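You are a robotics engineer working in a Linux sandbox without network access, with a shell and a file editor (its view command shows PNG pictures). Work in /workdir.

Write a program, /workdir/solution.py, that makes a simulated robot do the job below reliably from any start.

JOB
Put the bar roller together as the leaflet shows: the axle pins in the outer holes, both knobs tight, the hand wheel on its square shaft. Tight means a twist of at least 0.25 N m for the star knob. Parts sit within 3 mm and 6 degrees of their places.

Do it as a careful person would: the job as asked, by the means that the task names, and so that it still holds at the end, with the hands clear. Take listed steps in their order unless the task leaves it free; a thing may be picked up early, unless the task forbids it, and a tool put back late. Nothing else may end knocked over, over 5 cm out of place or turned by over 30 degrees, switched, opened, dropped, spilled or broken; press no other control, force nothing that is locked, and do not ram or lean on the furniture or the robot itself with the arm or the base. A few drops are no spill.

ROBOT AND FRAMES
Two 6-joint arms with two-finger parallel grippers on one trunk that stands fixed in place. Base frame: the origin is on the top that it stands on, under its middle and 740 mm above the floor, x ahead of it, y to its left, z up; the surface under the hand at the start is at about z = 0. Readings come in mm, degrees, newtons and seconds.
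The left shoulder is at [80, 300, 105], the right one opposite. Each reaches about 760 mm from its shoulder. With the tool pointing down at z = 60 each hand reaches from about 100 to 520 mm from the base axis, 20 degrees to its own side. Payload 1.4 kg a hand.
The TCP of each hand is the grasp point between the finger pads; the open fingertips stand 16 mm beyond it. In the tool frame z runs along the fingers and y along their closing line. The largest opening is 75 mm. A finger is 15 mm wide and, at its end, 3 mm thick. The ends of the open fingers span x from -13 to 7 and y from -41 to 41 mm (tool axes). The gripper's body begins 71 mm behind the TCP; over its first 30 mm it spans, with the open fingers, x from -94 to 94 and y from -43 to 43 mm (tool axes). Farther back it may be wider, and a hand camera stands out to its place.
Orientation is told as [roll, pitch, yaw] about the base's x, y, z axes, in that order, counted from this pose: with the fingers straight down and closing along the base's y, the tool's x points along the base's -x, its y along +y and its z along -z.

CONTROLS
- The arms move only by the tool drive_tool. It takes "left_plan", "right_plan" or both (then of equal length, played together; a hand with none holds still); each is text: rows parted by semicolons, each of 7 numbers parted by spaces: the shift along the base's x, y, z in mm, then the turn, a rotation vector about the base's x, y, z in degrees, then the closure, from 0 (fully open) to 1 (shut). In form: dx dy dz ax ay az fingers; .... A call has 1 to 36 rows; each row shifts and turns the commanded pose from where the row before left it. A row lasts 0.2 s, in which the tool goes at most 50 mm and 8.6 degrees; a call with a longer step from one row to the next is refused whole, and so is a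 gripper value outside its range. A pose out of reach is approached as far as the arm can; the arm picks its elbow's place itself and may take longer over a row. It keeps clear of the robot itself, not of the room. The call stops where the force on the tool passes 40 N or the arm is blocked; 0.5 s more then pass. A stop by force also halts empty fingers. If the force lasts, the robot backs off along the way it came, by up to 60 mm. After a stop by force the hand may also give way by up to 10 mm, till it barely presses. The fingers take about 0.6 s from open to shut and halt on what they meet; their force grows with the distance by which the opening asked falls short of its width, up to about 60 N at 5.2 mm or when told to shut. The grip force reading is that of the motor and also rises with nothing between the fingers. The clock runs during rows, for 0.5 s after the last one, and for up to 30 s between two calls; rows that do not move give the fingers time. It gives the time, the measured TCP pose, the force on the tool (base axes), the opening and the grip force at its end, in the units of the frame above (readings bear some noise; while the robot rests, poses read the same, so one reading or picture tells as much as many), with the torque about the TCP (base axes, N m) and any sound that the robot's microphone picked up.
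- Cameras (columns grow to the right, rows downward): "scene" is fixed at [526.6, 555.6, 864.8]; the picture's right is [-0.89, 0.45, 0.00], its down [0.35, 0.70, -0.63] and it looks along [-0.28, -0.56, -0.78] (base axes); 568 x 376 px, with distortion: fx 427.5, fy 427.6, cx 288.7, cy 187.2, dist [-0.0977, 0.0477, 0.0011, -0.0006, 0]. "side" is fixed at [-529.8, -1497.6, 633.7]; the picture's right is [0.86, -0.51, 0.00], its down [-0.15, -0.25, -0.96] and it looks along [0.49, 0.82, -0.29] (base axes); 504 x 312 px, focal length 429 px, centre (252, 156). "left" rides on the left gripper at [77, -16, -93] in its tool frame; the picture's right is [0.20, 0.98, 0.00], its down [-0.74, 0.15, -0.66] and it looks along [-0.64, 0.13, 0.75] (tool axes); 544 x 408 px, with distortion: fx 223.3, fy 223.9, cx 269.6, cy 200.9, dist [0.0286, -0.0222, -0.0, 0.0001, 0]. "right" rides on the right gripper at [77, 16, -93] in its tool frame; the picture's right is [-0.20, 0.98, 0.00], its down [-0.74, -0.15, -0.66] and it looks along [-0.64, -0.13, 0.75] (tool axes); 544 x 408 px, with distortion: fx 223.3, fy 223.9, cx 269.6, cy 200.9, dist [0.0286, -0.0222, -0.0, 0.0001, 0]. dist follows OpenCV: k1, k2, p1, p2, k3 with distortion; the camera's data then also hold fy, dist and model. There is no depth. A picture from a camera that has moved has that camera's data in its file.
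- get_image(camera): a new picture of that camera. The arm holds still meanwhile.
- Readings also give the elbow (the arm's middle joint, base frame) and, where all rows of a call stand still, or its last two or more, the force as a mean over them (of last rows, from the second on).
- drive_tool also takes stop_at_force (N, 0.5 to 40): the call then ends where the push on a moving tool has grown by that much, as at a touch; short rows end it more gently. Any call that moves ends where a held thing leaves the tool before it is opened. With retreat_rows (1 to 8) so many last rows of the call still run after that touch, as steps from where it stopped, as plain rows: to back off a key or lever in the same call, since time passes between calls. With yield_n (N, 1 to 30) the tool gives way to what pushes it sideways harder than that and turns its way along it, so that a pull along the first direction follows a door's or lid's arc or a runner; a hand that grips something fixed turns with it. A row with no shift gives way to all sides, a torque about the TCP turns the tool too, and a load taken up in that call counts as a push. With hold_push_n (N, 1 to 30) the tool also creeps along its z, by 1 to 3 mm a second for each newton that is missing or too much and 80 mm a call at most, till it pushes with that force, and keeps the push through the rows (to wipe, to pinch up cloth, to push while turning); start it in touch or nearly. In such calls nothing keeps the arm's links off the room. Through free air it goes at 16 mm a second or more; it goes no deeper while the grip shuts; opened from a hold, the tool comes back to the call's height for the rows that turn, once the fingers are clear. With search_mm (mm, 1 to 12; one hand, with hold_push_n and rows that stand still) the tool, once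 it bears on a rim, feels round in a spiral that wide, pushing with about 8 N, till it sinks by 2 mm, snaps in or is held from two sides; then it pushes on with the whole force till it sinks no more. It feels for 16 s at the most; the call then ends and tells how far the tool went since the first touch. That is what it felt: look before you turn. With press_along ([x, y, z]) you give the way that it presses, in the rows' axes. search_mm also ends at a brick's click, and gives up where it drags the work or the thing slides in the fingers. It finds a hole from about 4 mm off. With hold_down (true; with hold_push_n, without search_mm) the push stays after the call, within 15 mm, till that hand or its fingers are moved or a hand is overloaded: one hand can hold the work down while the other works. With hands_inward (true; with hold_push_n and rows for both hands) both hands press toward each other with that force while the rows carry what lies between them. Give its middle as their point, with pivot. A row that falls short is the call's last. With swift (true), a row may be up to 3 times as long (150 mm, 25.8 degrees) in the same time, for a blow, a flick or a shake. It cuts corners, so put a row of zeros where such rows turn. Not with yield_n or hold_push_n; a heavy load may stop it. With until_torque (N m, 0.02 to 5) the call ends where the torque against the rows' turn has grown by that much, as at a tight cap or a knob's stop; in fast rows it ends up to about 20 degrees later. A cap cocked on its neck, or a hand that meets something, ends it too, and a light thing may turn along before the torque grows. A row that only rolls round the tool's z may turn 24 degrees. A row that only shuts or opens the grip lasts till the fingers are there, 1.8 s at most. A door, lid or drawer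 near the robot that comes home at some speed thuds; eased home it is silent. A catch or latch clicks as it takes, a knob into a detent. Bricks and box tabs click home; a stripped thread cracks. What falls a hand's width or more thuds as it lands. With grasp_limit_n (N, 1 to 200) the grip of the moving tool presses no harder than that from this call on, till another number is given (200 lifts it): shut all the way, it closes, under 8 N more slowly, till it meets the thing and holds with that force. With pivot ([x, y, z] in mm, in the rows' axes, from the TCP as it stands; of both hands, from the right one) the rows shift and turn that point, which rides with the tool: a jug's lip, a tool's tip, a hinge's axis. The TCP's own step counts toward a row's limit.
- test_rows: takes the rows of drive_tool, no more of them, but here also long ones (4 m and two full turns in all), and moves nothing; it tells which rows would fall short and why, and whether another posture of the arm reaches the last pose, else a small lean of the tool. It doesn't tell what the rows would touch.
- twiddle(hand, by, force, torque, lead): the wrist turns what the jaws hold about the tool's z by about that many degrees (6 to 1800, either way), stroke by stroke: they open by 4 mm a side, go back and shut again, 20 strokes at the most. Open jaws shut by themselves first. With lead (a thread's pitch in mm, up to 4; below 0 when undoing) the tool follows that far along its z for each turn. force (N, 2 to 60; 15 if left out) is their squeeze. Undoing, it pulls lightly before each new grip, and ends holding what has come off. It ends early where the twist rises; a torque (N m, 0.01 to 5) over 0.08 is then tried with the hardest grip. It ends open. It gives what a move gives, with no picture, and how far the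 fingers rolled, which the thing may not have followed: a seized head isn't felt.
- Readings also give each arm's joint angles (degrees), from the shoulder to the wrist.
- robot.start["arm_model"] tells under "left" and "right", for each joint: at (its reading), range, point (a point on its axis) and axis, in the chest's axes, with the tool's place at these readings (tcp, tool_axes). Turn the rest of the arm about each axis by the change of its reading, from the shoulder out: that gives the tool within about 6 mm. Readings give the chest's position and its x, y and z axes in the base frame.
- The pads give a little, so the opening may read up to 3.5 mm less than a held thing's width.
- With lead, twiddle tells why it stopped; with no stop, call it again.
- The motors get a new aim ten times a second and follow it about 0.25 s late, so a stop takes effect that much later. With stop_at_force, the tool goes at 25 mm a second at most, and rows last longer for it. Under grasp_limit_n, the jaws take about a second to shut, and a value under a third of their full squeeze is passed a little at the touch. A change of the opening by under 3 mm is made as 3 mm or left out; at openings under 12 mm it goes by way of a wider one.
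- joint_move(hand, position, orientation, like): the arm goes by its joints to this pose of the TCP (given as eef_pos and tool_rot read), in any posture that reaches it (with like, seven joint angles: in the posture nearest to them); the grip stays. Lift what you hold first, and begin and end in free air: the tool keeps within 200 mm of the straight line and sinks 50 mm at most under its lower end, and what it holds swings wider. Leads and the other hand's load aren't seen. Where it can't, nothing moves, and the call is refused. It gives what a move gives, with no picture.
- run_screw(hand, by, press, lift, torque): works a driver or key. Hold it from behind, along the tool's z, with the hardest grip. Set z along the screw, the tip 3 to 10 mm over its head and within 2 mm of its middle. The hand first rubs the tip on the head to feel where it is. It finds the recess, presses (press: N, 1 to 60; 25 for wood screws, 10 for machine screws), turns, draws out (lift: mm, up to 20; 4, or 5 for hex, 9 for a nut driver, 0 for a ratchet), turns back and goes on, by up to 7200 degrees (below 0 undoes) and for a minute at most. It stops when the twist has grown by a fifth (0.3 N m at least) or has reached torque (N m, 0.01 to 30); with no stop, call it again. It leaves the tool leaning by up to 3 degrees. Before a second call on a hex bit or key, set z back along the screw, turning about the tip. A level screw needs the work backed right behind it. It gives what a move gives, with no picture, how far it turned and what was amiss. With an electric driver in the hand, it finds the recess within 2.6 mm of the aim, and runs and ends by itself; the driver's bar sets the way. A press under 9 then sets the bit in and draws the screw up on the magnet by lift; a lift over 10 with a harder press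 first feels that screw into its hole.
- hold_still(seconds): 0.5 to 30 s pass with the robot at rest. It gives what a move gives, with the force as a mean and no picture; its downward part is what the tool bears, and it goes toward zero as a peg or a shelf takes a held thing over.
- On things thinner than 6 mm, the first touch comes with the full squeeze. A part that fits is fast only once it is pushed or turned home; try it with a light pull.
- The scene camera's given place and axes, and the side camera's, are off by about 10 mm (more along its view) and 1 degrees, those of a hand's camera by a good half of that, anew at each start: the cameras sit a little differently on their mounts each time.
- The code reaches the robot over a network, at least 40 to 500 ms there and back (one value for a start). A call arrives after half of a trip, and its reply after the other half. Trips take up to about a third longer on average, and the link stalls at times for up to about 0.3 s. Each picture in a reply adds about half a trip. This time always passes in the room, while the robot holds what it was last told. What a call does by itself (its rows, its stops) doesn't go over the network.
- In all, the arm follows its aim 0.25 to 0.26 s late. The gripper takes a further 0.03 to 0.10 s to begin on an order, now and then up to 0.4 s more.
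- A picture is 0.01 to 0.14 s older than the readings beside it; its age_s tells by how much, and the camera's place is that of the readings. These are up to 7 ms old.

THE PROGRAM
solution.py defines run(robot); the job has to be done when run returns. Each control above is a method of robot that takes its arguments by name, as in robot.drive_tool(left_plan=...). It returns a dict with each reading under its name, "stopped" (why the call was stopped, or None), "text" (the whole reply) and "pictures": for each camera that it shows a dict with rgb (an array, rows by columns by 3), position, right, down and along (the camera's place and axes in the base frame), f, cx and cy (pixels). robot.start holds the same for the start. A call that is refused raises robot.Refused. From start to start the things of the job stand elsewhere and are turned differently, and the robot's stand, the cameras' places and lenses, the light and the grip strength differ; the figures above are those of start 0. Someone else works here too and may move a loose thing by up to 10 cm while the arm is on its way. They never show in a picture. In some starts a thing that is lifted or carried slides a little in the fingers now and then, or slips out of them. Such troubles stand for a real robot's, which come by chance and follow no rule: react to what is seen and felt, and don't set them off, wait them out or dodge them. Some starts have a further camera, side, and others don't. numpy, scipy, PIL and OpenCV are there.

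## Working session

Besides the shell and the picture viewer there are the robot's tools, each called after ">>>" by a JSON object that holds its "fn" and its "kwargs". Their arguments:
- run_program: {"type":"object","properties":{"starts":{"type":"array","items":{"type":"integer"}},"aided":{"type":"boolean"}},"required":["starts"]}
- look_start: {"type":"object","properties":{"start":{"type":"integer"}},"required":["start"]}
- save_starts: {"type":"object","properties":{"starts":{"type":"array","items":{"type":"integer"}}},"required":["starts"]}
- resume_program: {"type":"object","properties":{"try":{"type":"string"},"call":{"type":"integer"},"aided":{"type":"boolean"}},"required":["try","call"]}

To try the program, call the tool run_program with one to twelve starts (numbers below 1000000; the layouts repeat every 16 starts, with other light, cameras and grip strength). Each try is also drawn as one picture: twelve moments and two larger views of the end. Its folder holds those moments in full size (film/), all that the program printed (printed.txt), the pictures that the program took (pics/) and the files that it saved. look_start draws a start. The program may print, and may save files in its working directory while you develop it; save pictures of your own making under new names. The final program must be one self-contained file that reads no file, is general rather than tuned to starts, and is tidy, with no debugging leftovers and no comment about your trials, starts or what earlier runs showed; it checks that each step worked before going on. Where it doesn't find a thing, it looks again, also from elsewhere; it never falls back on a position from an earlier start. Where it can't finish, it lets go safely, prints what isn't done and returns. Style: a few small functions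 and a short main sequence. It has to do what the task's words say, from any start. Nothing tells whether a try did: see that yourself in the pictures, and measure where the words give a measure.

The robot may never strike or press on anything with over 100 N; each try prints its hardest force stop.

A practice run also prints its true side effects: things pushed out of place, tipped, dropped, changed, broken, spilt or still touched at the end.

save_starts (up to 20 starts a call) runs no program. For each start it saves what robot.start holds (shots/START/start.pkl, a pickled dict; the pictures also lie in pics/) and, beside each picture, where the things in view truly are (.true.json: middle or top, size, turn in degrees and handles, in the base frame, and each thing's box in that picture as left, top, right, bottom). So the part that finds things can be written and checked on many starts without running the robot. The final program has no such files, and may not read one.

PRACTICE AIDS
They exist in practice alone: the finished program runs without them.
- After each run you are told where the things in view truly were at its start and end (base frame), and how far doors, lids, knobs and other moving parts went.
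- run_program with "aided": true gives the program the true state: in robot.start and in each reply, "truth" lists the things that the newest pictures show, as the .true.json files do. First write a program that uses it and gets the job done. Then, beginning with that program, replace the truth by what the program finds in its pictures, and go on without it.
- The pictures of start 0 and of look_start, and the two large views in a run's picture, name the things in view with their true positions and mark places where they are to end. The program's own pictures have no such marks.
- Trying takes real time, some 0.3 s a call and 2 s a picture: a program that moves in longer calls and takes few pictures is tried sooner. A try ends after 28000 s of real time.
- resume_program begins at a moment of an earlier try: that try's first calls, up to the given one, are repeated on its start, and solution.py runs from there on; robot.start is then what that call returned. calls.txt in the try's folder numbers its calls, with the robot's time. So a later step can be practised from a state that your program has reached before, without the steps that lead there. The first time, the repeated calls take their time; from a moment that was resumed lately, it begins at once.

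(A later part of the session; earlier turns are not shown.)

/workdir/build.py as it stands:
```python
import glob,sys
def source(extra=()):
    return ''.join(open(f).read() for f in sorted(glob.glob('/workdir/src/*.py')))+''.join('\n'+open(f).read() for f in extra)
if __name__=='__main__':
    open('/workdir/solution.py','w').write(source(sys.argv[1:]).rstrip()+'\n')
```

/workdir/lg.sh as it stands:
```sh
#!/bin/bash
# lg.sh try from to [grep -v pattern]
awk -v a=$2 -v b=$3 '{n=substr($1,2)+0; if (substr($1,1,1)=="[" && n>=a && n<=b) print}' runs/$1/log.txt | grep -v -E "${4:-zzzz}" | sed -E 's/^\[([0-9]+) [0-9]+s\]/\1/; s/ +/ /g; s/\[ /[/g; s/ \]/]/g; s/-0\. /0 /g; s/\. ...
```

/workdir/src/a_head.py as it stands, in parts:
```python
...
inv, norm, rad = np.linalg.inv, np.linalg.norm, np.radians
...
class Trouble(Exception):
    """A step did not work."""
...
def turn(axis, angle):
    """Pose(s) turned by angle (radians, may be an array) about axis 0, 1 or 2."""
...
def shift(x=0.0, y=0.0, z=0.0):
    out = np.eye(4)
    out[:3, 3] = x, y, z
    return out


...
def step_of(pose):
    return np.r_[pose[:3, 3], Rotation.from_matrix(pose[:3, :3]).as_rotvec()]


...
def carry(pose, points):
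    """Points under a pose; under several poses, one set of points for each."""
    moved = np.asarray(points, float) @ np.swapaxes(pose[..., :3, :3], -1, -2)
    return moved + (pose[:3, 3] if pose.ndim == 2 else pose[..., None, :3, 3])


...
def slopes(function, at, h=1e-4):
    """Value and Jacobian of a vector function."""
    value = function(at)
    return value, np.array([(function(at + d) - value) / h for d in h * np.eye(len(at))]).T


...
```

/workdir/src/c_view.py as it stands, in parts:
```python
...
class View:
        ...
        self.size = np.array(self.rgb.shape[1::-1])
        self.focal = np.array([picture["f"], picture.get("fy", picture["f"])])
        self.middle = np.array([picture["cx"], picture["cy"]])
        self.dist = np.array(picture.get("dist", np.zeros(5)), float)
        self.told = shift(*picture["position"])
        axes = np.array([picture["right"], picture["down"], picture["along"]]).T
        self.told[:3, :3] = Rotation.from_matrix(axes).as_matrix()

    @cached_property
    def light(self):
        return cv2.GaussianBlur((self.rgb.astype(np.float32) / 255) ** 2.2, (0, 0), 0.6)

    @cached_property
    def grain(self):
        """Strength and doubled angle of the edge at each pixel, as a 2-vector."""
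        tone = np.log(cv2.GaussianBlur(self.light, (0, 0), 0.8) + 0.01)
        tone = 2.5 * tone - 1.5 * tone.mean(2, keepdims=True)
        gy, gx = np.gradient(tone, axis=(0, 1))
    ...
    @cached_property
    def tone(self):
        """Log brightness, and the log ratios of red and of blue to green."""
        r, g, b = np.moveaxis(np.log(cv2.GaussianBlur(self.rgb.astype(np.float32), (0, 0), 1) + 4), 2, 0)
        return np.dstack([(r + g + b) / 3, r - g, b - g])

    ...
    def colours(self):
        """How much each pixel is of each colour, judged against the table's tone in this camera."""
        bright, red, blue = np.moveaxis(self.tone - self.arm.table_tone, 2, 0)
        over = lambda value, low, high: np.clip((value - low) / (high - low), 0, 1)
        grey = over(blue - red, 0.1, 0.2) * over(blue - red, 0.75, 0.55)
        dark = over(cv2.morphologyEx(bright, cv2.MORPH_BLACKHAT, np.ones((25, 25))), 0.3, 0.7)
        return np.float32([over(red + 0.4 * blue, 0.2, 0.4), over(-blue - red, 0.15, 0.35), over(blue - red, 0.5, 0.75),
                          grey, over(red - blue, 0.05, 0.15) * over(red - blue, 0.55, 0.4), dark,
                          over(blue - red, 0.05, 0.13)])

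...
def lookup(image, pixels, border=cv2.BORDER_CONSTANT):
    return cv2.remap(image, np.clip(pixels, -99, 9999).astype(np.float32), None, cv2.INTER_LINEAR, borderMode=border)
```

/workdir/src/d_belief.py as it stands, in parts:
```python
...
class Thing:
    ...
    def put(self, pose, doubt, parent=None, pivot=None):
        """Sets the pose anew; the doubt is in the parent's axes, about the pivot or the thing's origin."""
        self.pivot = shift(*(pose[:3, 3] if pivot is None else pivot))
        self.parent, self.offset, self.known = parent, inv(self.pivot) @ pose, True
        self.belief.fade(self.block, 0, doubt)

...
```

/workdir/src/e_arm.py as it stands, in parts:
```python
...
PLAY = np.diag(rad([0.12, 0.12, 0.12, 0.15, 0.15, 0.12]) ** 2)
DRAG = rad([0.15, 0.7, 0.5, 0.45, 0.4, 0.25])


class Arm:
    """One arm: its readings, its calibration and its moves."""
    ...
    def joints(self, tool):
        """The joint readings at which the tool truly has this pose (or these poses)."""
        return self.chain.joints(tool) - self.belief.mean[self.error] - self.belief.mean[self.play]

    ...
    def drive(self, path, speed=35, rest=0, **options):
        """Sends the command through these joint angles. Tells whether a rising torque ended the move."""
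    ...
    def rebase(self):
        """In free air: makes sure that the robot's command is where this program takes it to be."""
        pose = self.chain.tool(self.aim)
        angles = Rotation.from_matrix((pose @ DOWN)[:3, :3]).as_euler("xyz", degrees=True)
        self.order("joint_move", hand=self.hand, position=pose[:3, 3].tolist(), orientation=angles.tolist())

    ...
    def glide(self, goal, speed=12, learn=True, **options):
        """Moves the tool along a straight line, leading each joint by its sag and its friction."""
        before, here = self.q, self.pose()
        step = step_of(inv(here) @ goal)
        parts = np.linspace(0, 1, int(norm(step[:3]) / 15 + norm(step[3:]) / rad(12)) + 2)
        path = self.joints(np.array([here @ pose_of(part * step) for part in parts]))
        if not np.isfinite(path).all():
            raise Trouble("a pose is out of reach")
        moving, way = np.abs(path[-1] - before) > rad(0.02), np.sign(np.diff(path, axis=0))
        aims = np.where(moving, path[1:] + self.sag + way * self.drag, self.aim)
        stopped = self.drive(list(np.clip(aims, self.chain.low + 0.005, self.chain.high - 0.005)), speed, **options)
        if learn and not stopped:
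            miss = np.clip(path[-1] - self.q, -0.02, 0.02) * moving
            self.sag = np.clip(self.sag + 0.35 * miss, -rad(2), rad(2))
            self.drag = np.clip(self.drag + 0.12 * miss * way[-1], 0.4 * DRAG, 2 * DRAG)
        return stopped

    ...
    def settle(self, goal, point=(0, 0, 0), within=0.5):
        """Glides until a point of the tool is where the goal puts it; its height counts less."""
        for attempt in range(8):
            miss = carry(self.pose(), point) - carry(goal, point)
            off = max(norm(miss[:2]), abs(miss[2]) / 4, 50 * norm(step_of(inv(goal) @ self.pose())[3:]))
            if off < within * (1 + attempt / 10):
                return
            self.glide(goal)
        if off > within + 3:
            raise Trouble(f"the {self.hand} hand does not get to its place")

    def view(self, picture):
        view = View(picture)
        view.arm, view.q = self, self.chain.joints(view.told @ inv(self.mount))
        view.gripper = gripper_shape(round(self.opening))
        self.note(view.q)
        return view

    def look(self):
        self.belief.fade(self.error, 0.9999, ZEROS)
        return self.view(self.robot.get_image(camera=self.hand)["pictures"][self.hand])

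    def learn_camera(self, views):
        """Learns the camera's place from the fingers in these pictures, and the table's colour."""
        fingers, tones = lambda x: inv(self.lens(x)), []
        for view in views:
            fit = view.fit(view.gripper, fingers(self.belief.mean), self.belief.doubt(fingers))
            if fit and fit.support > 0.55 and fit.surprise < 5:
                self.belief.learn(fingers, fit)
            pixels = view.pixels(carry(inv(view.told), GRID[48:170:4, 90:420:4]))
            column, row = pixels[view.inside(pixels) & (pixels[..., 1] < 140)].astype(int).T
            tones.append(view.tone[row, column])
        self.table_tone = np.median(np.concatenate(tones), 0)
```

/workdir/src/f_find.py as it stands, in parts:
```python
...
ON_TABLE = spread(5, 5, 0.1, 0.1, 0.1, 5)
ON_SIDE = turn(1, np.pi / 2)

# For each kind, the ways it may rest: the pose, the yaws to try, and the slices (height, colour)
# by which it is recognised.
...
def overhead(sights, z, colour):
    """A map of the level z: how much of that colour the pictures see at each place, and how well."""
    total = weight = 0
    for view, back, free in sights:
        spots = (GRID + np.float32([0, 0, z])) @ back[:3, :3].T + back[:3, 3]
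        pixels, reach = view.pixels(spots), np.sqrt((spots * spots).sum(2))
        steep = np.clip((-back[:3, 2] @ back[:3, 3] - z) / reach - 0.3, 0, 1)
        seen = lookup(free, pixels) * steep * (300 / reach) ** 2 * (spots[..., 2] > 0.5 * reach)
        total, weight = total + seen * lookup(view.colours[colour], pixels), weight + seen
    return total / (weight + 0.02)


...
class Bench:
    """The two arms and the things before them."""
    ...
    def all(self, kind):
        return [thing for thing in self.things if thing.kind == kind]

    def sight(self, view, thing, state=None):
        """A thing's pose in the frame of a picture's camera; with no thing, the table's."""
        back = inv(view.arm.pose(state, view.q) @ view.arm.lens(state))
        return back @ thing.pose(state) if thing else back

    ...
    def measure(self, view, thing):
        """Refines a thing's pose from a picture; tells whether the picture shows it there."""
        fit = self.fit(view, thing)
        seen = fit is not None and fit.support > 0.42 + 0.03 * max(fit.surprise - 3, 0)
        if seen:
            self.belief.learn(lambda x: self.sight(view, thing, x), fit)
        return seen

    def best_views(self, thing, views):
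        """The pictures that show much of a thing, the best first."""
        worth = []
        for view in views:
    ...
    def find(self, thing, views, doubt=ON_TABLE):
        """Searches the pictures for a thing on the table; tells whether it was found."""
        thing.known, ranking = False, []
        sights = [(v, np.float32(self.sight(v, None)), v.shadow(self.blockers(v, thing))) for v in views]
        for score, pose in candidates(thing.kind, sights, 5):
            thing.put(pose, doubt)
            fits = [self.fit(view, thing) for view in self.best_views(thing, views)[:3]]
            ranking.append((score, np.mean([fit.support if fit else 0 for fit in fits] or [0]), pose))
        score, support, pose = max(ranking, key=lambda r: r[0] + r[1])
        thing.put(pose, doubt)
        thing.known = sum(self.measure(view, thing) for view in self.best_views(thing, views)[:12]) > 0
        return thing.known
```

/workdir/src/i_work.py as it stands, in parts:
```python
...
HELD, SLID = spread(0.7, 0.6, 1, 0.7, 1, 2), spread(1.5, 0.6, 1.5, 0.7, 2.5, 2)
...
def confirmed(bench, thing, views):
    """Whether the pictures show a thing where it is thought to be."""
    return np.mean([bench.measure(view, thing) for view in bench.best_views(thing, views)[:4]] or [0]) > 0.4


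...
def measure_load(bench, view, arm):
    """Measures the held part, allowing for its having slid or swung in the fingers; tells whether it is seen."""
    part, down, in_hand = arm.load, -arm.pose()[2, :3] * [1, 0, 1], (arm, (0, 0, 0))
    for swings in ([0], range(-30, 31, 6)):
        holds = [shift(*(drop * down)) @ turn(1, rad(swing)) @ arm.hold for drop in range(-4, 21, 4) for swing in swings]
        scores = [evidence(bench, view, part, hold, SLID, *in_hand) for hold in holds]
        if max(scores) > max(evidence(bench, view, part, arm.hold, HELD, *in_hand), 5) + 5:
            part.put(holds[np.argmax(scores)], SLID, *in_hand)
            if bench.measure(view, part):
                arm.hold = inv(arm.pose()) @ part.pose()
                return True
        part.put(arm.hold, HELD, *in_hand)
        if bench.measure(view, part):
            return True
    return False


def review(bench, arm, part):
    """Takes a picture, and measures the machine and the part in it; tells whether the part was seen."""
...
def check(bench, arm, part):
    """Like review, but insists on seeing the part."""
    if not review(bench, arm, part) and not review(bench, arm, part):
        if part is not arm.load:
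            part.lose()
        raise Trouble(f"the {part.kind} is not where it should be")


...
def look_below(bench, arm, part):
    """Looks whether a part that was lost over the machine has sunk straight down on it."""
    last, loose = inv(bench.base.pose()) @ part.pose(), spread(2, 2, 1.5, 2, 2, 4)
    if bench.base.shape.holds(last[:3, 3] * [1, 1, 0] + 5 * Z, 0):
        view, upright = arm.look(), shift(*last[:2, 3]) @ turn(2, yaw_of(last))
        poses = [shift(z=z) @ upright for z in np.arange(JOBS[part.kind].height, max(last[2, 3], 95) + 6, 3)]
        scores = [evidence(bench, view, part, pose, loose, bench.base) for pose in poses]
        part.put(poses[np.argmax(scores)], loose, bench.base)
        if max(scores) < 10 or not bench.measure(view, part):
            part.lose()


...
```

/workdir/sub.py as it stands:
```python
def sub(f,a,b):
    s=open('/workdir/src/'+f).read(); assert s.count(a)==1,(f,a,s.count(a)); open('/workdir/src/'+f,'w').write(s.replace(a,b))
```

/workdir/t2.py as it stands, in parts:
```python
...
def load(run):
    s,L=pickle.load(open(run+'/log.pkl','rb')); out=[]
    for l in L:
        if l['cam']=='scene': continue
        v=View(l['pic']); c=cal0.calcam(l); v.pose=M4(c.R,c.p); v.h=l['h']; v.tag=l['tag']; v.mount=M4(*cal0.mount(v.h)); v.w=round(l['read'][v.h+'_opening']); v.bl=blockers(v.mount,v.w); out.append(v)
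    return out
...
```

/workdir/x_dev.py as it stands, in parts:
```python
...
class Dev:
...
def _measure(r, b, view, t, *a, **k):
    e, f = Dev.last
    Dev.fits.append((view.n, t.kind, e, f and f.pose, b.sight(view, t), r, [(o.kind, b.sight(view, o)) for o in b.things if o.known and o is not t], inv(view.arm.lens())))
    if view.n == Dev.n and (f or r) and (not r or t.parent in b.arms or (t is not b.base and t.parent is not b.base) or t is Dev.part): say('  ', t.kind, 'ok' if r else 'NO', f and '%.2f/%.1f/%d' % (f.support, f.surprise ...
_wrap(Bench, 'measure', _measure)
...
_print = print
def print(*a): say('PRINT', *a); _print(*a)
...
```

```bash
cd /workdir; cat > t31.py <<'E'
import pickle,numpy as np,sys
np.set_printoptions(precision=2,suppress=True,linewidth=220,sign=' ',floatmode='fixed')
G=pickle.load(open(f'runs/{sys.argv[1]}/glides.pkl','rb'))
for n,hand,ld,learn,st,q0,goal,aim,q,L in G:
    if int(sys.argv[2])<=n<=int(sys.argv[3]):
        q0,goal,aim,q,L=[np.degrees(x) for x in (q0,goal,aim,q,L)]
        print(n,'want',(goal-q0)[:5],'aim-q',(aim-q)[:5],'moved',(q-q0)[:5],'miss',(q-goal)[:5])
print(q, L)
E
python3 t31.py 023_start0 598 612; python3 t31.py 023_start4 90 102; ./lg.sh 023_start0 598 612;  ./lg.sh 023_start4 88 102
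```

```text
603 want [ 0.51  0.31  0.36 -0.62  0.30] aim-q [ 0.37  0.47  0.77 -0.47  0.63] moved [ 0.39  0.58  0.28 -0.65  0.18] miss [-0.12  0.27 -0.07 -0.04 -0.12]
605 want [ 0.10  0.92  6.12 -7.17  0.13] aim-q [ 0.26  0.16  1.38 -1.01  0.67] moved [ 0.17  1.40  5.47 -6.65  0.03] miss [ 0.08  0.48 -0.65  0.51 -0.09]
606 want [-0.08 -0.48  0.65 -0.51  0.09] aim-q [-0.26 -1.18  0.53 -0.49  0.48] moved [-0.04 -0.19  1.15 -0.76  0.23] miss [ 0.04  0.29  0.50 -0.25  0.14]
607 want [-0.04 -0.30 -0.50  0.25 -0.14] aim-q [-0.08 -0.87 -0.66  0.36 -0.43] moved [-0.20 -0.45 -0.49  0.33 -0.20] miss [-0.16 -0.16  0.01  0.09 -0.06]
608 want [ 0.15  0.16 -0.01 -0.09  0.06] aim-q [ 0.25  0.37 -0.00 -0.39  0.28] moved [ 0.22  0.15 -0.66 -0.33  0.34] miss [ 0.06 -0.01 -0.64 -0.25  0.28]
609 want [-0.07  0.00  0.64  0.25 -0.28] aim-q [-0.12  0.36  0.72  0.17 -0.55] moved [-0.12  0.01  0.72  0.55 -0.27] miss [-0.05  0.01  0.08  0.30  0.02]
610 want [ 0.05 -0.01 -0.08 -0.30 -0.02] aim-q [ 0.18  0.36 -0.14 -0.55 -0.56] moved [ 0.16  0.00 -0.61 -0.34  0.01] miss [ 0.11  0.01 -0.53 -0.04  0.03]
611 want [-0.12 -0.01  0.53  0.04 -0.03] aim-q [-0.14  0.33 -0.01  0.38 -0.44] moved [-0.16  0.03  1.42 -0.00 -0.12] miss [-0.04  0.04  0.89 -0.04 -0.09]
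612 want [ 0.03 -0.04 -0.89  0.04  0.09] aim-q [ 0.14 -0.95  0.16 -0.32  0.36] moved [ 0.15 -0.04 -1.68  0.71  0.18] miss [ 0.12  0.01 -0.79  0.67  0.09]
[ 0.52  0.31  1.36  1.30  1.14 -1.14] [[ 0.00  0.00  0.00  0.00  0.00  0.00]
 [ 0.00  0.01  0.01  0.00  0.01  0.00]]
92 want [ 0.36  1.07 -2.03 -0.09 -1.44] aim-q [ 0.34  1.12 -1.61  0.05 -0.77] moved [ 0.20  0.60 -1.05 -0.62 -1.08] miss [-0.17 -0.46  0.98 -0.54  0.35]
93 want [ 0.15  0.48 -0.97  0.54 -0.34] aim-q [ 0.36  0.92 -1.13  0.56 -0.59] moved [ 0.05  0.43 -0.93  0.58 -0.34] miss [-0.10 -0.04  0.04  0.05 -0.00]
95 want [ 0.03  0.95  7.26 -8.12 -0.01] aim-q [ 0.24  0.58  0.77 -1.06 -0.66] moved [ 0.17  1.18  6.81 -7.31 -0.03] miss [ 0.15  0.23 -0.45  0.81 -0.02]
96 want [-0.16 -0.22  0.46 -0.81  0.03] aim-q [-0.13 -0.71  0.21 -0.21 -0.44] moved [-0.11 -0.16  0.80 -1.22 -0.21] miss [ 0.04  0.06  0.34 -0.42 -0.24]
97 want [-0.05 -0.06 -0.34  0.42  0.25] aim-q [-0.02 -0.74 -1.10  0.65  0.33] moved [-0.14  0.00 -0.34  0.25  0.21] miss [-0.10  0.06 -0.00 -0.17 -0.04]
98 want [ 0.10 -0.06  0.00  0.17  0.04] aim-q [ 0.17 -0.78 -0.89  0.66  0.34] moved [ 0.21  0.01 -0.21  0.08  0.01] miss [ 0.11  0.07 -0.22 -0.09 -0.03]
99 want [-0.12 -0.07  0.22  0.09  0.04] aim-q [ 0.08 -0.73  0.42  0.19  0.46] moved [-0.29 -0.08  0.19  0.51 -0.10] miss [-0.17 -0.01 -0.03  0.42 -0.14]
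100 want [ 0.17  0.01  0.03 -0.42  0.14] aim-q [ 0.20 -0.74  0.33 -0.54  0.50] moved [ 0.24  0.01  0.11 -0.36  0.02] miss [ 0.07 -0.01  0.08  0.06 -0.12]
101 want [-0.08  0.01 -0.07 -0.06  0.12] aim-q [ 0.09 -0.56 -0.61 -0.16  0.52] moved [-0.19 -0.17 -0.58 -0.40  0.04] miss [-0.11 -0.19 -0.51 -0.34 -0.09]
102 want [ 0.11  0.19  0.51  0.34  0.09] aim-q [ 0.10  0.77  0.35  0.61  0.42] moved [ 0.28  0.12  0.64  0.21  0.14] miss [ 0.17 -0.08  0.13 -0.13  0.05]
[ 0.26  0.25  1.81  0.92  1.53  0.01] [[ 0.00 -0.01  0.00 -0.01 -0.00 -0.00]
 [ 0.00  0.01  0.01  0.01  0.01  0.01]]
598 STEP knob (56, -76)
598 grip right 51 -> 51.2 0.1
600 plan knob right 2.5 tilt 5 
600 grip right 51 -> 51.2 0.1
601 travel right [22.1 37.1 70 67.7 90 22.3] [431.7 -128.5 58.1]
602 knob ok 0.67/1.2/93 [431.6 -127.3 0 0 0 55.6] TRUE 435 -130 z0 t0 y54
603 glide [0.5 -0.5 -1.5] [0 0.2 -0.] F [5.5, 2.6, 3.0] L
604 knob ok 0.69/1.1/86 [431.5 -127.1 0 0 0 55.7] TRUE 435 -130 z0 t0 y54
605 glide [0 1 -0.5] [0 0.4 0.] F [-2.7, -2.3, 1.9] L
606 glide [-1.8 -0.9 -4.1] [0.3 0.5 -0.1] F [10.2, 3.7, -0.2] L
607 glide [0.2 -1 1.1] [-0.1 0 0.] F [-4.0, -1.4, -2.6] L
608 glide [4.1 1.4 2.5] [-0.1 -0.9 -0.1] F [-7.0, -2.7, -0.3] L
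609 glide [-1.4 -0.8 -0.2] [0.2 0.4 0.3] F [2.0, 1.3, 1.1] L
610 glide [2.3 1.7 2.] [-0.2 -0.5 -0.3] F [0.5, 0.1, 0.3] L
611 glide [-4.1 -1.7 -3.8] [0.2 0.9 0.] F [6.7, 2.5, 0.4] L
612 glide [0.8 1 3.3] [0 -0.1 -0.1] F [-5.6, -2.6, -3.5] L
612 PRINT the right hand does not get to its place
612 STEP TROUBLE
89 plan pin right 3.1 tilt 30 
89 grip right 28 -> 27.6 0.0
90 travel right [70.1 28.7 76.1 48.6 73.5 -25.1] [189.6 148 99.3]
91 block ok 0.56/4.8/47 [182.6 91.1 0.1 -0.1 0 -95.6] TRUE 184 92 z0 t0 y-96
91 pin ok 0.60/1.3/68 [188.8 156.1 5.2 -0.4 0.5 -95.5] TRUE 191 157 z5 t0 y-96
92 glide [1.5 -2.4 -1.3] [0.4 0.1 0.4] F [-1.6, -6.4, -2.6] L
93 glide [1 -0.5 0.1] [0 0 -0.2] F [-2.1, -6.4, -3.0] L
94 block ok 0.57/1.3/41 [182.5 91.1 0.1 -0.1 0 -95.5] TRUE 184 92 z0 t0 y-96
94 pin ok 0.60/0.5/68 [188.7 156.2 5.1 -0.5 0.5 -95.5] TRUE 191 157 z5 t0 y-96
95 glide [-1.6 -0.9 -0.3] [-0.3 0.5 0.] F [0.8, 1.0, 2.5] L
96 glide [-1.1 0.3 -1.8] [-0.2 -0.1 0.] F [5.0, 8.4, 1.4] L
97 glide [0.9 0.4 -0.2] [0.1 -0.1 0.] F [0.5, 0.4, -2.9] L
98 glide [-0.6 1.5 0.8] [0 -0.2 -0.1] F [-0.3, -1.7, -2.4] L
99 glide [0.6 -1.8 -0.3] [-0.2 0.3 0.1] F [2.4, 6.2, 1.5] L
100 glide [-1.1 -0.3 -0.4] [-0.2 0.1 -0.1] F [2.8, 4.5, 0.4] L
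101 glide [1.8 3.5 4.8] [0.4 -0.9 -0.1] F [-0.7, -2.2, -1.5] L
102 glide [-1.2 0.3 0.] [0 0 -0.3] F [0.4, 1.0, 2.1] L
102 PRINT the right hand does not get to its place
102 STEP TROUBLE
```

```bash
cd /workdir; cp -r src old/src_023; cat > t32.py <<'E'
# support statistics of single measurements of the part in work (from logs)
import re,glob,numpy as np
R=[]
for f in sorted(glob.glob('runs/02[13]_start*/log.txt')):
    for l in open(f):
        m=re.match(r'\[(\d+) \d+s\]\s+([a-z ]+?) (ok|NO) ([\d.]+)/([\d.]+)/(\d+) (.*)',l)
        if m: R.append((f[5:-8],int(m[1]),m[2],m[3],float(m[4]),float(m[5]),int(m[6]),m[7][:1]))
for kind in sorted({r[2] for r in R}):
    s=np.array([r[4] for r in R if r[2]==kind]); print(kind,len(s),np.percentile(s,[0,1,5,50]).round(2),np.histogram(s,[0,.1,.2,.25,.3,.35,.4,.45,.5,1.1])[0])
for r in R:
    if r[4]<0.42 and r[2] not in('block',): print(*r)
E
python3 t32.py | head -120
```

```text
base 4 [0.32 0.32 0.32 0.36] [0 0 0 0 2 1 1 0 0]
block 74 [0.22 0.23 0.52 0.76] [ 0  0  2  0  0  0  0  2 70]
cover 289 [0.17 0.72 0.81 0.87] [  0   1   1   0   0   0   1   0 286]
drive roller 205 [0.16 0.24 0.3  0.75] [  0   2   1   7   9  17  14   3 152]
idle roller 437 [0.07 0.33 0.55 0.72] [  2   0   0   1   4   0   3   2 425]
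knob 761 [0.03 0.6  0.65 0.78] [  2   0   1   0   0   0   0   0 758]
pin 397 [0.01 0.28 0.34 0.75] [  1   0   1   6  19  30  27   5 308]
wheel 157 [0.75 0.79 0.83 0.9 ] [  0   0   0   0   0   0   0   0 157]
021_start1 181 base NO 0.33 0.7 70  
021_start1 190 knob NO 0.23 2.1 86 [
021_start13 345 cover NO 0.2 3.9 329 [
021_start13 346 cover NO 0.17 4.6 336 [
021_start13 726 pin NO 0.34 0.1 25 B
021_start13 732 pin NO 0.32 0.1 25 B
021_start13 738 pin NO 0.33 1.3 23 B
021_start13 744 pin NO 0.4 0.8 25 B
021_start13 750 pin NO 0.33 0.0 25 B
021_start13 756 pin NO 0.38 0.3 25 B
021_start13 768 pin NO 0.41 0.4 24 B
021_start13 798 pin NO 0.4 0.4 24 B
021_start5 295 pin NO 0.39 0.3 21 B
021_start5 357 drive roller NO 0.37 1.3 60 B
021_start5 551 idle roller NO 0.34 1.3 133 B
021_start5 552 idle roller NO 0.33 1.4 134 B
021_start5 566 idle roller NO 0.34 1.2 85 B
021_start5 568 drive roller NO 0.41 0.4 94 B
021_start5 575 drive roller NO 0.35 0.8 110 B
021_start5 578 drive roller NO 0.4 0.7 113 B
021_start5 598 drive roller NO 0.37 1.1 114 B
021_start5 639 drive roller NO 0.41 0.3 115 B
021_start5 675 drive roller NO 0.4 0.5 115 B
021_start5 733 pin NO 0.3 2.1 28 B
023_start0 233 pin NO 0.3 0.0 12 B
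023_start0 430 pin NO 0.37 1.1 24 B
023_start0 437 drive roller NO 0.35 1.8 72 B
023_start0 437 pin NO 0.29 1.0 26 B
023_start0 442 pin NO 0.3 2.3 26 B
023_start0 447 pin NO 0.37 2.6 28 B
023_start0 659 knob NO 0.05 3.6 49 [
023_start0 660 knob NO 0.03 2.9 52 [
023_start0 716 pin NO 0.38 2.5 26 B
023_start0 737 pin NO 0.4 1.3 26 B
023_start0 928 drive roller NO 0.25 0.3 19 B
023_start0 936 pin NO 0.33 1.0 16 B
023_start0 940 drive roller NO 0.36 0.5 28 B
023_start0 940 pin NO 0.29 1.2 24 B
023_start0 942 pin NO 0.38 1.3 26 B
023_start0 951 drive roller NO 0.17 0.3 13 B
023_start0 951 pin NO 0.35 0.4 21 B
023_start1 276 idle roller NO 0.08 3.9 175 [
023_start1 277 idle roller NO 0.07 3.7 175 [
023_start1 335 pin NO 0.33 0.1 19 B
023_start1 340 pin NO 0.31 0.7 28 B
023_start1 344 pin NO 0.34 1.7 35 B
023_start1 346 pin NO 0.34 2.2 38 B
023_start1 485 pin NO 0.37 1.3 29 B
023_start1 681 pin NO 0.39 0.9 27 B
023_start1 683 pin NO 0.4 0.3 25 B
023_start1 683 pin NO 0.34 1.2 26 B
023_start1 861 pin NO 0.4 1.8 19 B
023_start1 881 pin NO 0.01 0.0 19 B
023_start10 434 drive roller NO 0.41 0.9 52 B
023_start10 436 drive roller NO 0.39 2.5 82 B
023_start10 467 drive roller NO 0.33 2.0 67 B
023_start10 472 pin NO 0.39 0.7 24 B
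023_start10 476 drive roller NO 0.37 2.0 61 B
023_start10 476 pin NO 0.4 0.8 24 B
023_start10 483 pin NO 0.35 0.8 24 B
023_start10 485 pin NO 0.38 1.0 26 B
023_start10 491 drive roller NO 0.32 0.8 71 B
023_start10 491 pin NO 0.35 1.0 25 B
023_start10 493 pin NO 0.27 1.3 26 B
023_start10 507 drive roller NO 0.29 1.8 55 B
023_start10 510 drive roller NO 0.36 2.4 64 B
023_start10 516 drive roller NO 0.4 2.1 60 B
023_start10 524 drive roller NO 0.35 2.3 70 B
023_start10 533 drive roller NO 0.36 2.8 66 B
023_start10 539 drive roller NO 0.33 2.6 66 B
023_start10 545 drive roller NO 0.34 2.4 73 B
023_start10 553 drive roller NO 0.31 2.6 71 B
023_start10 561 drive roller NO 0.37 2.9 65 B
023_start10 568 drive roller NO 0.34 2.3 64 B
023_start10 574 drive roller NO 0.38 2.9 64 B
023_start10 583 drive roller NO 0.3 2.6 83 B
023_start10 591 drive roller NO 0.36 2.8 68 B
023_start10 598 drive roller NO 0.26 2.5 67 B
023_start10 604 drive roller NO 0.35 2.4 66 B
023_start10 612 drive roller NO 0.4 2.7 59 B
023_start10 620 drive roller NO 0.3 0.8 106 B
023_start10 629 drive roller NO 0.35 2.8 72 B
023_start10 636 drive roller NO 0.33 2.9 74 B
023_start10 723 drive roller NO 0.27 3.1 78 B
023_start10 725 drive roller NO 0.25 1.2 42 B
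023_start10 866 drive roller NO 0.28 1.5 82 B
023_start11 384 cover NO 0.41 1.7 46 B
023_start11 386 drive roller NO 0.39 1.5 64 B
023_start11 638 pin NO 0.35 0.6 28 B
023_start11 641 pin NO 0.39 0.9 26 B
023_start11 647 pin NO 0.37 0.7 25 B
023_start11 665 pin NO 0.35 1.1 24 B
023_start11 671 pin NO 0.38 0.4 25 B
023_start11 677 pin NO 0.38 0.9 23 B
023_start11 683 pin NO 0.39 1.0 25 B
023_start11 701 pin NO 0.39 0.4 23 B
023_start11 713 pin NO 0.4 0.5 23 B
023_start11 742 pin NO 0.4 0.4 23 B
023_start11 754 pin NO 0.39 2.0 28 B
023_start2 366 pin NO 0.3 1.5 31 B
023_start2 420 pin NO 0.38 1.5 24 B
023_start2 427 pin NO 0.21 2.2 26 B
023_start2 436 pin NO 0.34 2.1 26 B
023_start2 441 pin NO 0.29 1.7 28 B
023_start2 587 pin NO 0.41 1.2 28 B
023_start2 591 pin NO 0.34 1.2 28 B
023_start2 601 pin NO 0.41 0.8 24 B
023_start2 615 drive roller NO 0.41 1.1 110 B
023_start2 618 pin NO 0.4 0.6 26 B
023_start2 649 pin NO 0.38 0.4 24 B
023_start2 661 pin NO 0.41 0.4 24 B
023_start2 679 pin NO 0.4 0.2 24 B
```

```bash
cd /workdir; cat > p1.py <<'E'
from sub import sub
sub('f_find.py','''        """Refines a thing's pose from a picture; tells whether the picture shows it there."""
        fit = self.fit(view, thing)
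        seen = fit is not None and fit.support > 0.42 + 0.03 * max(fit.surprise - 3, 0)
        if seen:
            self.belief.learn(lambda x: self.sight(view, thing, x), fit)
        return seen
''','''        """Refines a thing's pose from a picture; tells whether the picture shows it there."""
        fit = self.fit(view, thing)
        if fit is None:
            return UNCLEAR
        support = fit.support - 0.03 * max(fit.surprise - 3, 0)
        if support < 0.42:
            return ABSENT if support < 0.3 or fit.surprise > 3 else UNCLEAR
        self.belief.learn(lambda x: self.sight(view, thing, x), fit)
        return SEEN
''')
sub('f_find.py','''ON_SIDE = turn(1, np.pi / 2)
''','''ON_SIDE = turn(1, np.pi / 2)
ABSENT, UNCLEAR, SEEN = -1, 0, 1
''')
sub('f_find.py','''        thing.known = sum(self.measure(view, thing) for view in self.best_views(thing, views)[:12]) > 0''',
'''        thing.known = SEEN in [self.measure(view, thing) for view in self.best_views(thing, views)[:12]]''')
sub('f_find.py','''lookup(view.colours[colour], pixels)''','''lookup(view.colours[colour], pixels) / 255''')
sub('c_view.py','''    @cached_property
    def tone(self):''','''    def tone(self):''')
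sub('c_view.py','''self.tone - self.arm''','''self.tone() - self.arm''')
sub('c_view.py','''        """How much each pixel is of each colour, judged against the table's tone in this camera."""''','''        """How much (0 to 255) each pixel is of each colour, judged against the table's tone in this camera."""''')
sub('c_view.py','''        return np.float32([over(red + 0.4 * blue, 0.2, 0.4), over(-blue - red, 0.15, 0.35), over(blue - red, 0.5, 0.75),
                          grey, over(red - blue, 0.05, 0.15) * over(red - blue, 0.55, 0.4), dark,
                          over(blue - red, 0.05, 0.13)])''','''        wood = over(red - blue, 0.05, 0.15) * over(red - blue, 0.55, 0.4)
        return np.uint8(255 * np.array([over(red + 0.4 * blue, 0.2, 0.4), over(-blue - red, 0.15, 0.35),
                                        over(blue - red, 0.5, 0.75), grey, wood, dark, over(blue - red, 0.05, 0.13)]))''')
sub('e_arm.py','view.tone[row, column]','view.tone()[row, column]')
sub('i_work.py','''    return np.mean([bench.measure(view, thing) for view in bench.best_views(thing, views)[:4]] or [0]) > 0.4''',
'''    verdicts = [bench.measure(view, thing) for view in bench.best_views(thing, views)[:4]]
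    return SEEN in verdicts and sum(verdicts) >= 0''')
sub('i_work.py','''            if bench.measure(view, part):
                arm.hold = inv(arm.pose()) @ part.pose()
                return True
        part.put(arm.hold, HELD, *in_hand)
        if bench.measure(view, part):
            return True
    return False
''','''            if bench.measure(view, part) == SEEN:
                arm.hold = inv(arm.pose()) @ part.pose()
                return SEEN
        part.put(arm.hold, HELD, *in_hand)
        verdict = bench.measure(view, part)
        if verdict == SEEN:
            break
    return verdict
''')
sub('i_work.py','''    """Like review, but insists on seeing the part."""
    if not review(bench, arm, part) and not review(bench, arm, part):''','''    """Like review, but raises Trouble if two pictures show that the part is not there."""
    if review(bench, arm, part) == ABSENT and review(bench, arm, part) != SEEN:''')
sub('i_work.py','''max(scores) < 10 or not bench.measure(view, part):''','''max(scores) < 10 or bench.measure(view, part) != SEEN:''')
sub('e_arm.py','''DRAG = rad([0.15, 0.7, 0.5, 0.45, 0.4, 0.25])
''','''DRAG = rad([0.15, 0.7, 0.5, 0.45, 0.4, 0.25])
SCATTER = rad([0.1, 0.15, 0.25, 0.2, 0.15, 0.12])
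JOINT_SETS = np.array(list(product((0, 1), repeat=6)))[1:]
''')
sub('e_arm.py','''path[1:] + self.sag + way * self.drag, self.aim)''','''path[1:] + self.sag + way * self.drag, (self.aim + before + self.sag) / 2)''')
sub('e_arm.py','''        """Glides until a point of the tool is where the goal puts it; its height counts less."""
        for attempt in range(8):
            miss = carry(self.pose(), point) - carry(goal, point)
            off = max(norm(miss[:2]), abs(miss[2]) / 4, 50 * norm(step_of(inv(goal) @ self.pose())[3:]))
            if off < within * (1 + attempt / 10):
                return
            self.glide(goal)
        if off > within + 3:
''','''        """Glides until a point of the tool is where the goal puts it; its height counts less.

        As no joint stops quite where it should, only those are moved that are worth it.
        """
        def miss(q):
            pose = self.pose(q=q)
            return np.r_[(carry(pose, point) - carry(goal, point)) * [1, 1, 0.25], 50 * step_of(inv(goal) @ pose)[3:]]

        off, target = lambda: norm(miss(self.q).reshape(2, 3), axis=1).max(), self.joints(goal)
        if not np.isfinite(target).all():
            raise Trouble("a pose is out of reach")
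        levers = slopes(miss, target)[1]
        for attempt in range(9):
            if off() < within * (1 + attempt / 10):
                return
            wanted = levers @ (target - self.q)
            moves = np.linalg.pinv(levers * JOINT_SETS[:, None]) @ wanted
            rest = norm(moves @ levers.T - wanted, axis=1) ** 2 + JOINT_SETS @ norm(levers * SCATTER, axis=0) ** 2
            self.glide(self.pose(q=self.q + moves[rest.argmin()]))
        if off() > within + 3:
''')
E
python3 p1.py; sed -i "s/if view.n == Dev.n and (f or r) and (not r or/if view.n == Dev.n and f and (r < 1 or/; s/'ok' if r else 'NO'/['NO', '??', 'ok'][r + 1]/" x_dev.py; grep -n "'NO'" x_dev.py | cut -c1-200; cat x_fr.py
```

```text
50:    if view.n == Dev.n and f and (r < 1 or t.parent in b.arms or (t is not b.base and t.parent is not b.base) or t is Dev.part): say('  ', t.kind, ['NO', '??', 'ok'][r + 1], f and '%.2f/%.1f/%d' % 
def experiment(robot):
    b = Bench(robot); out = []; rng = np.random.default_rng(1)
    arm = b.arms[1]; arm.rebase()
    for post in ([-20, 25, 75, 68, 90, 20], [-30, -5, 105, 70, 90, -20]):
        q0 = rad(post); arm.drive([q0], rest=1); arm.rebase()
        for speed, rest in ((12, 0), (2.5, 0), (12, 3), (1, 0)):
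            for k in range(30):
                size = rng.choice([0.1, 0.25, 0.6]); d = rad(size) * rng.normal(size=6) - 0.2 * (arm.q - q0)
                before, aim0 = arm.q, arm.aim
                arm.drive([arm.q + d + np.sign(d) * DRAG], speed, rest)
                out.append((post[1], speed, rest, before, d, aim0, arm.aim, arm.q, arm.reply['right_contact_force']))
    pickle.dump(out, open('fr.pkl', 'wb'))
```

```bash
cd /workdir; cat > x_fr.py <<'E'
def old_settle(self, goal, point=(0, 0, 0), within=0.5):
    for attempt in range(9):
        miss = carry(self.pose(), point) - carry(goal, point)
        off = max(norm(miss[:2]), abs(miss[2]) / 4, 50 * norm(step_of(inv(goal) @ self.pose())[3:]))
        if off < within * (1 + attempt / 10):
            return
        self.glide(goal)
def experiment(robot):
    b = Bench(robot); out = []; rng = np.random.default_rng(1)
    arm = b.arms[1]; arm.rebase()
    for post in ([-20, 25, 70, 68, 90, 20], [-30, -5, 100, 70, 90, -20], [15, 14, 95, 50, 75, -20]):
        q0 = rad(post)
        for name, f in (('old', old_settle), ('new', Arm.settle)):
            arm.sag, arm.drag = np.zeros(6), DRAG
            arm.drive([q0], rest=1); T = arm.pose(q=q0); res = []
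            for k in range(12):
                goal = shift(*rng.normal(size=2) * 1.0, (0, -7, -7, 20)[k % 4]) @ T
                n = Dev.n
                try: f(arm, goal, (0, 0, 40))
                except Trouble: pass
                m = carry(arm.pose(), (0, 0, 40)) - carry(goal, (0, 0, 40))
                res.append((Dev.n - n, norm(m[:2]), abs(m[2])))
            res = np.array(res); _print(post, name, res[:, 0].astype(int).tolist(), res[:, 0].mean().round(1), res[:, 1].round(1).tolist(), res[:, 2].max().round(1))
E
python3 build.py x_dev.py x_fr.py
```

```text
(no output)
```

>>> {"fn": "run_program", "kwargs": {"starts": [0,4], "aided": true}}

```text
start 0: the program ran to its end; ended at 224 s after 248 calls; force stops 0; side effects: none; picture: runs/025_start0/film.png
truly, at the start (base frame, mm): axle pin middle [202.0, 240.0, 39.0], turned -108.0 degrees; idle roller middle [332.0, 253.0, 15.0], turned -156.0 degrees; axle pin middle [188.0, 198.0, 39.0], turned -108.0 degrees; idle roller middle [451.0, -20.0, 15.0], turned -103.0 degrees; drive roller middle [203.0, -19.0, 51.0], turned 80.0 degrees; cover plate middle [304.0, -359.0, 15.0], turned -91.0 degrees; hand wheel middle [577.0, -326.0, 14.0], turned -169.0 degrees; star knob middle [435.0, -130.0, 11.0], turned 54.0 degrees; star knob middle [217.0, -253.0, 11.0], turned -2.0 degrees; axle block middle [182.0, 179.0, 11.0], turned -108.0 degrees; leaflet middle [601.0, 49.0, 133.0], turned -91.0 degrees
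truly, at the end (base frame, mm): axle pin middle [202.0, 240.0, 39.0], turned -108.0 degrees; idle roller middle [332.0, 253.0, 15.0], turned -156.0 degrees; axle pin middle [188.0, 198.0, 39.0], turned -108.0 degrees; idle roller middle [451.0, -20.0, 15.0], turned -103.0 degrees; drive roller middle [203.0, -19.0, 51.0], turned 80.0 degrees; cover plate middle [304.0, -359.0, 15.0], turned -91.0 degrees; hand wheel middle [577.0, -326.0, 14.0], turned -169.0 degrees; star knob middle [435.0, -130.0, 11.0], turned 54.0 degrees; star knob middle [217.0, -253.0, 11.0], turned -2.0 degrees; axle block middle [182.0, 179.0, 11.0], turned -108.0 degrees; leaflet middle [601.0, 49.0, 133.0], turned -91.0 degrees
[-20, 25, 70, 68, 90, 20] old [6, 6, 3, 1, 3, 1, 6, 2, 1, 9, 0, 2] 3.3 [0.2, 0.8, 0.5, 0.5, 0.6, 0.5, 0.7, 0.2, 0.5, 0.9, 0.5, 0.5] 1.1
[-20, 25, 70, 68, 90, 20] new [3, 4, 4, 2, 3, 5, 3, 2, 1, 4, 7, 4] 3.5 [0.6, 0.2, 0.3, 0.4, 0.6, 0.3, 0.6, 0.6, 0.5, 0.5, 0.7, 0.5] 1.5
[-30, -5, 100, 70, 90, -20] old [4, 6, 0, 2, 3, 3, 1, 3, 2, 7, 4, 3] 3.2 [0.4, 0.2, 0.5, 0.2, 0.5, 0.3, 0.4, 0.4, 0.3, 0.6, 0.6, 0.3] 0.7
[-30, -5, 100, 70, 90, -20] new [1, 9, 9, 8, 1, 9, 4, 2, 1, 6, 6, 4] 5.0 [0.4, 0.2, 0.5, 0.7, 0.4, 0.8, 0.4, 0.5, 0.4, 0.4, 0.3, 0.7] 4.2
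[15, 14, 95, 50, 75, -20] old [4, 1, 0, 2, 5, 3, 4, 2, 4, 3, 3, 1] 2.7 [0.7, 0.5, 0.4, 0.5, 0.4, 0.5, 0.6, 0.5, 0.7, 0.6, 0.6, 0.4] 1.7
[15, 14, 95, 50, 75, -20] new [3, 9, 3, 2, 3, 1, 0, 1, 1, 2, 3, 1] 2.4 [0.6, 0.5, 0.4, 0.4, 0.2, 0.4, 0.4, 0.5, 0.4, 0.5, 0.2, 0.5] 2.4
calls 248 sim 224 s cpu 1 s

start 4: the program ran to its end; ended at 252 s after 264 calls; force stops 0; side effects: none; picture: runs/025_start4/film.png
truly, at the start (base frame, mm): axle pin middle [191.0, 157.0, 39.0], turned -96.0 degrees; idle roller middle [411.0, 219.0, 15.0], turned 44.0 degrees; axle pin middle [186.0, 112.0, 39.0], turned -96.0 degrees; idle roller middle [200.0, -41.0, 15.0], turned 176.0 degrees; drive roller middle [356.0, 4.0, 51.0], turned -15.0 degrees; cover plate middle [266.0, -465.0, 15.0], turned 94.0 degrees; hand wheel middle [506.0, -495.0, 14.0], turned -146.0 degrees; star knob middle [374.0, -210.0, 11.0], turned -90.0 degrees; star knob middle [139.0, -174.0, 11.0], turned -78.0 degrees; leaflet middle [527.0, -94.0, 133.0], turned -87.0 degrees; axle block middle [184.0, 92.0, 11.0], turned -96.0 degrees
truly, at the end (base frame, mm): axle pin middle [191.0, 157.0, 39.0], turned -96.0 degrees; idle roller middle [411.0, 219.0, 15.0], turned 44.0 degrees; axle pin middle [186.0, 112.0, 39.0], turned -96.0 degrees; idle roller middle [200.0, -41.0, 15.0], turned 176.0 degrees; drive roller middle [356.0, 4.0, 51.0], turned -15.0 degrees; cover plate middle [266.0, -465.0, 15.0], turned 94.0 degrees; hand wheel middle [506.0, -495.0, 14.0], turned -146.0 degrees; star knob middle [374.0, -210.0, 11.0], turned -90.0 degrees; star knob middle [139.0, -174.0, 11.0], turned -78.0 degrees; leaflet middle [527.0, -94.0, 133.0], turned -87.0 degrees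; axle block middle [184.0, 92.0, 11.0], turned -96.0 degrees
[-20, 25, 70, 68, 90, 20] old [3, 6, 2, 1, 4, 1, 2, 4, 1, 1, 3, 3] 2.6 [0.5, 0.2, 0.5, 0.3, 0.7, 0.4, 0.3, 0.6, 0.4, 0.2, 0.4, 0.1] 1.5
[-20, 25, 70, 68, 90, 20] new [7, 9, 7, 5, 2, 9, 5, 4, 2, 4, 8, 6] 5.7 [0.8, 0.7, 0.3, 0.6, 0.2, 0.9, 0.6, 0.6, 0.2, 0.7, 0.9, 0.7] 2.6
[-30, -5, 100, 70, 90, -20] old [3, 3, 0, 2, 2, 2, 2, 3, 5, 3, 2, 5] 2.7 [0.2, 0.6, 0.3, 0.4, 0.2, 0.3, 0.4, 0.6, 0.7, 0.6, 0.5, 0.2] 1.2
[-30, -5, 100, 70, 90, -20] new [6, 2, 3, 3, 2, 8, 1, 1, 1, 6, 7, 2] 3.5 [0.6, 0.2, 0.6, 0.3, 0.6, 0.9, 0.5, 0.5, 0.2, 0.2, 0.4, 0.6] 2.8
[15, 14, 95, 50, 75, -20] old [7, 3, 6, 3, 1, 5, 1, 2, 7, 2, 5, 2] 3.7 [0.1, 0.4, 0.4, 0.5, 0.5, 0.4, 0.3, 0.4, 0.7, 0.3, 0.5, 0.5] 2.0
[15, 14, 95, 50, 75, -20] new [2, 9, 3, 7, 6, 1, 0, 1, 3, 3, 2, 3] 3.3 [0.4, 1.1, 0.3, 0.8, 0.8, 0.4, 0.3, 0.5, 0.5, 0.6, 0.6, 0.6] 2.5
calls 264 sim 252 s cpu 1 s
```

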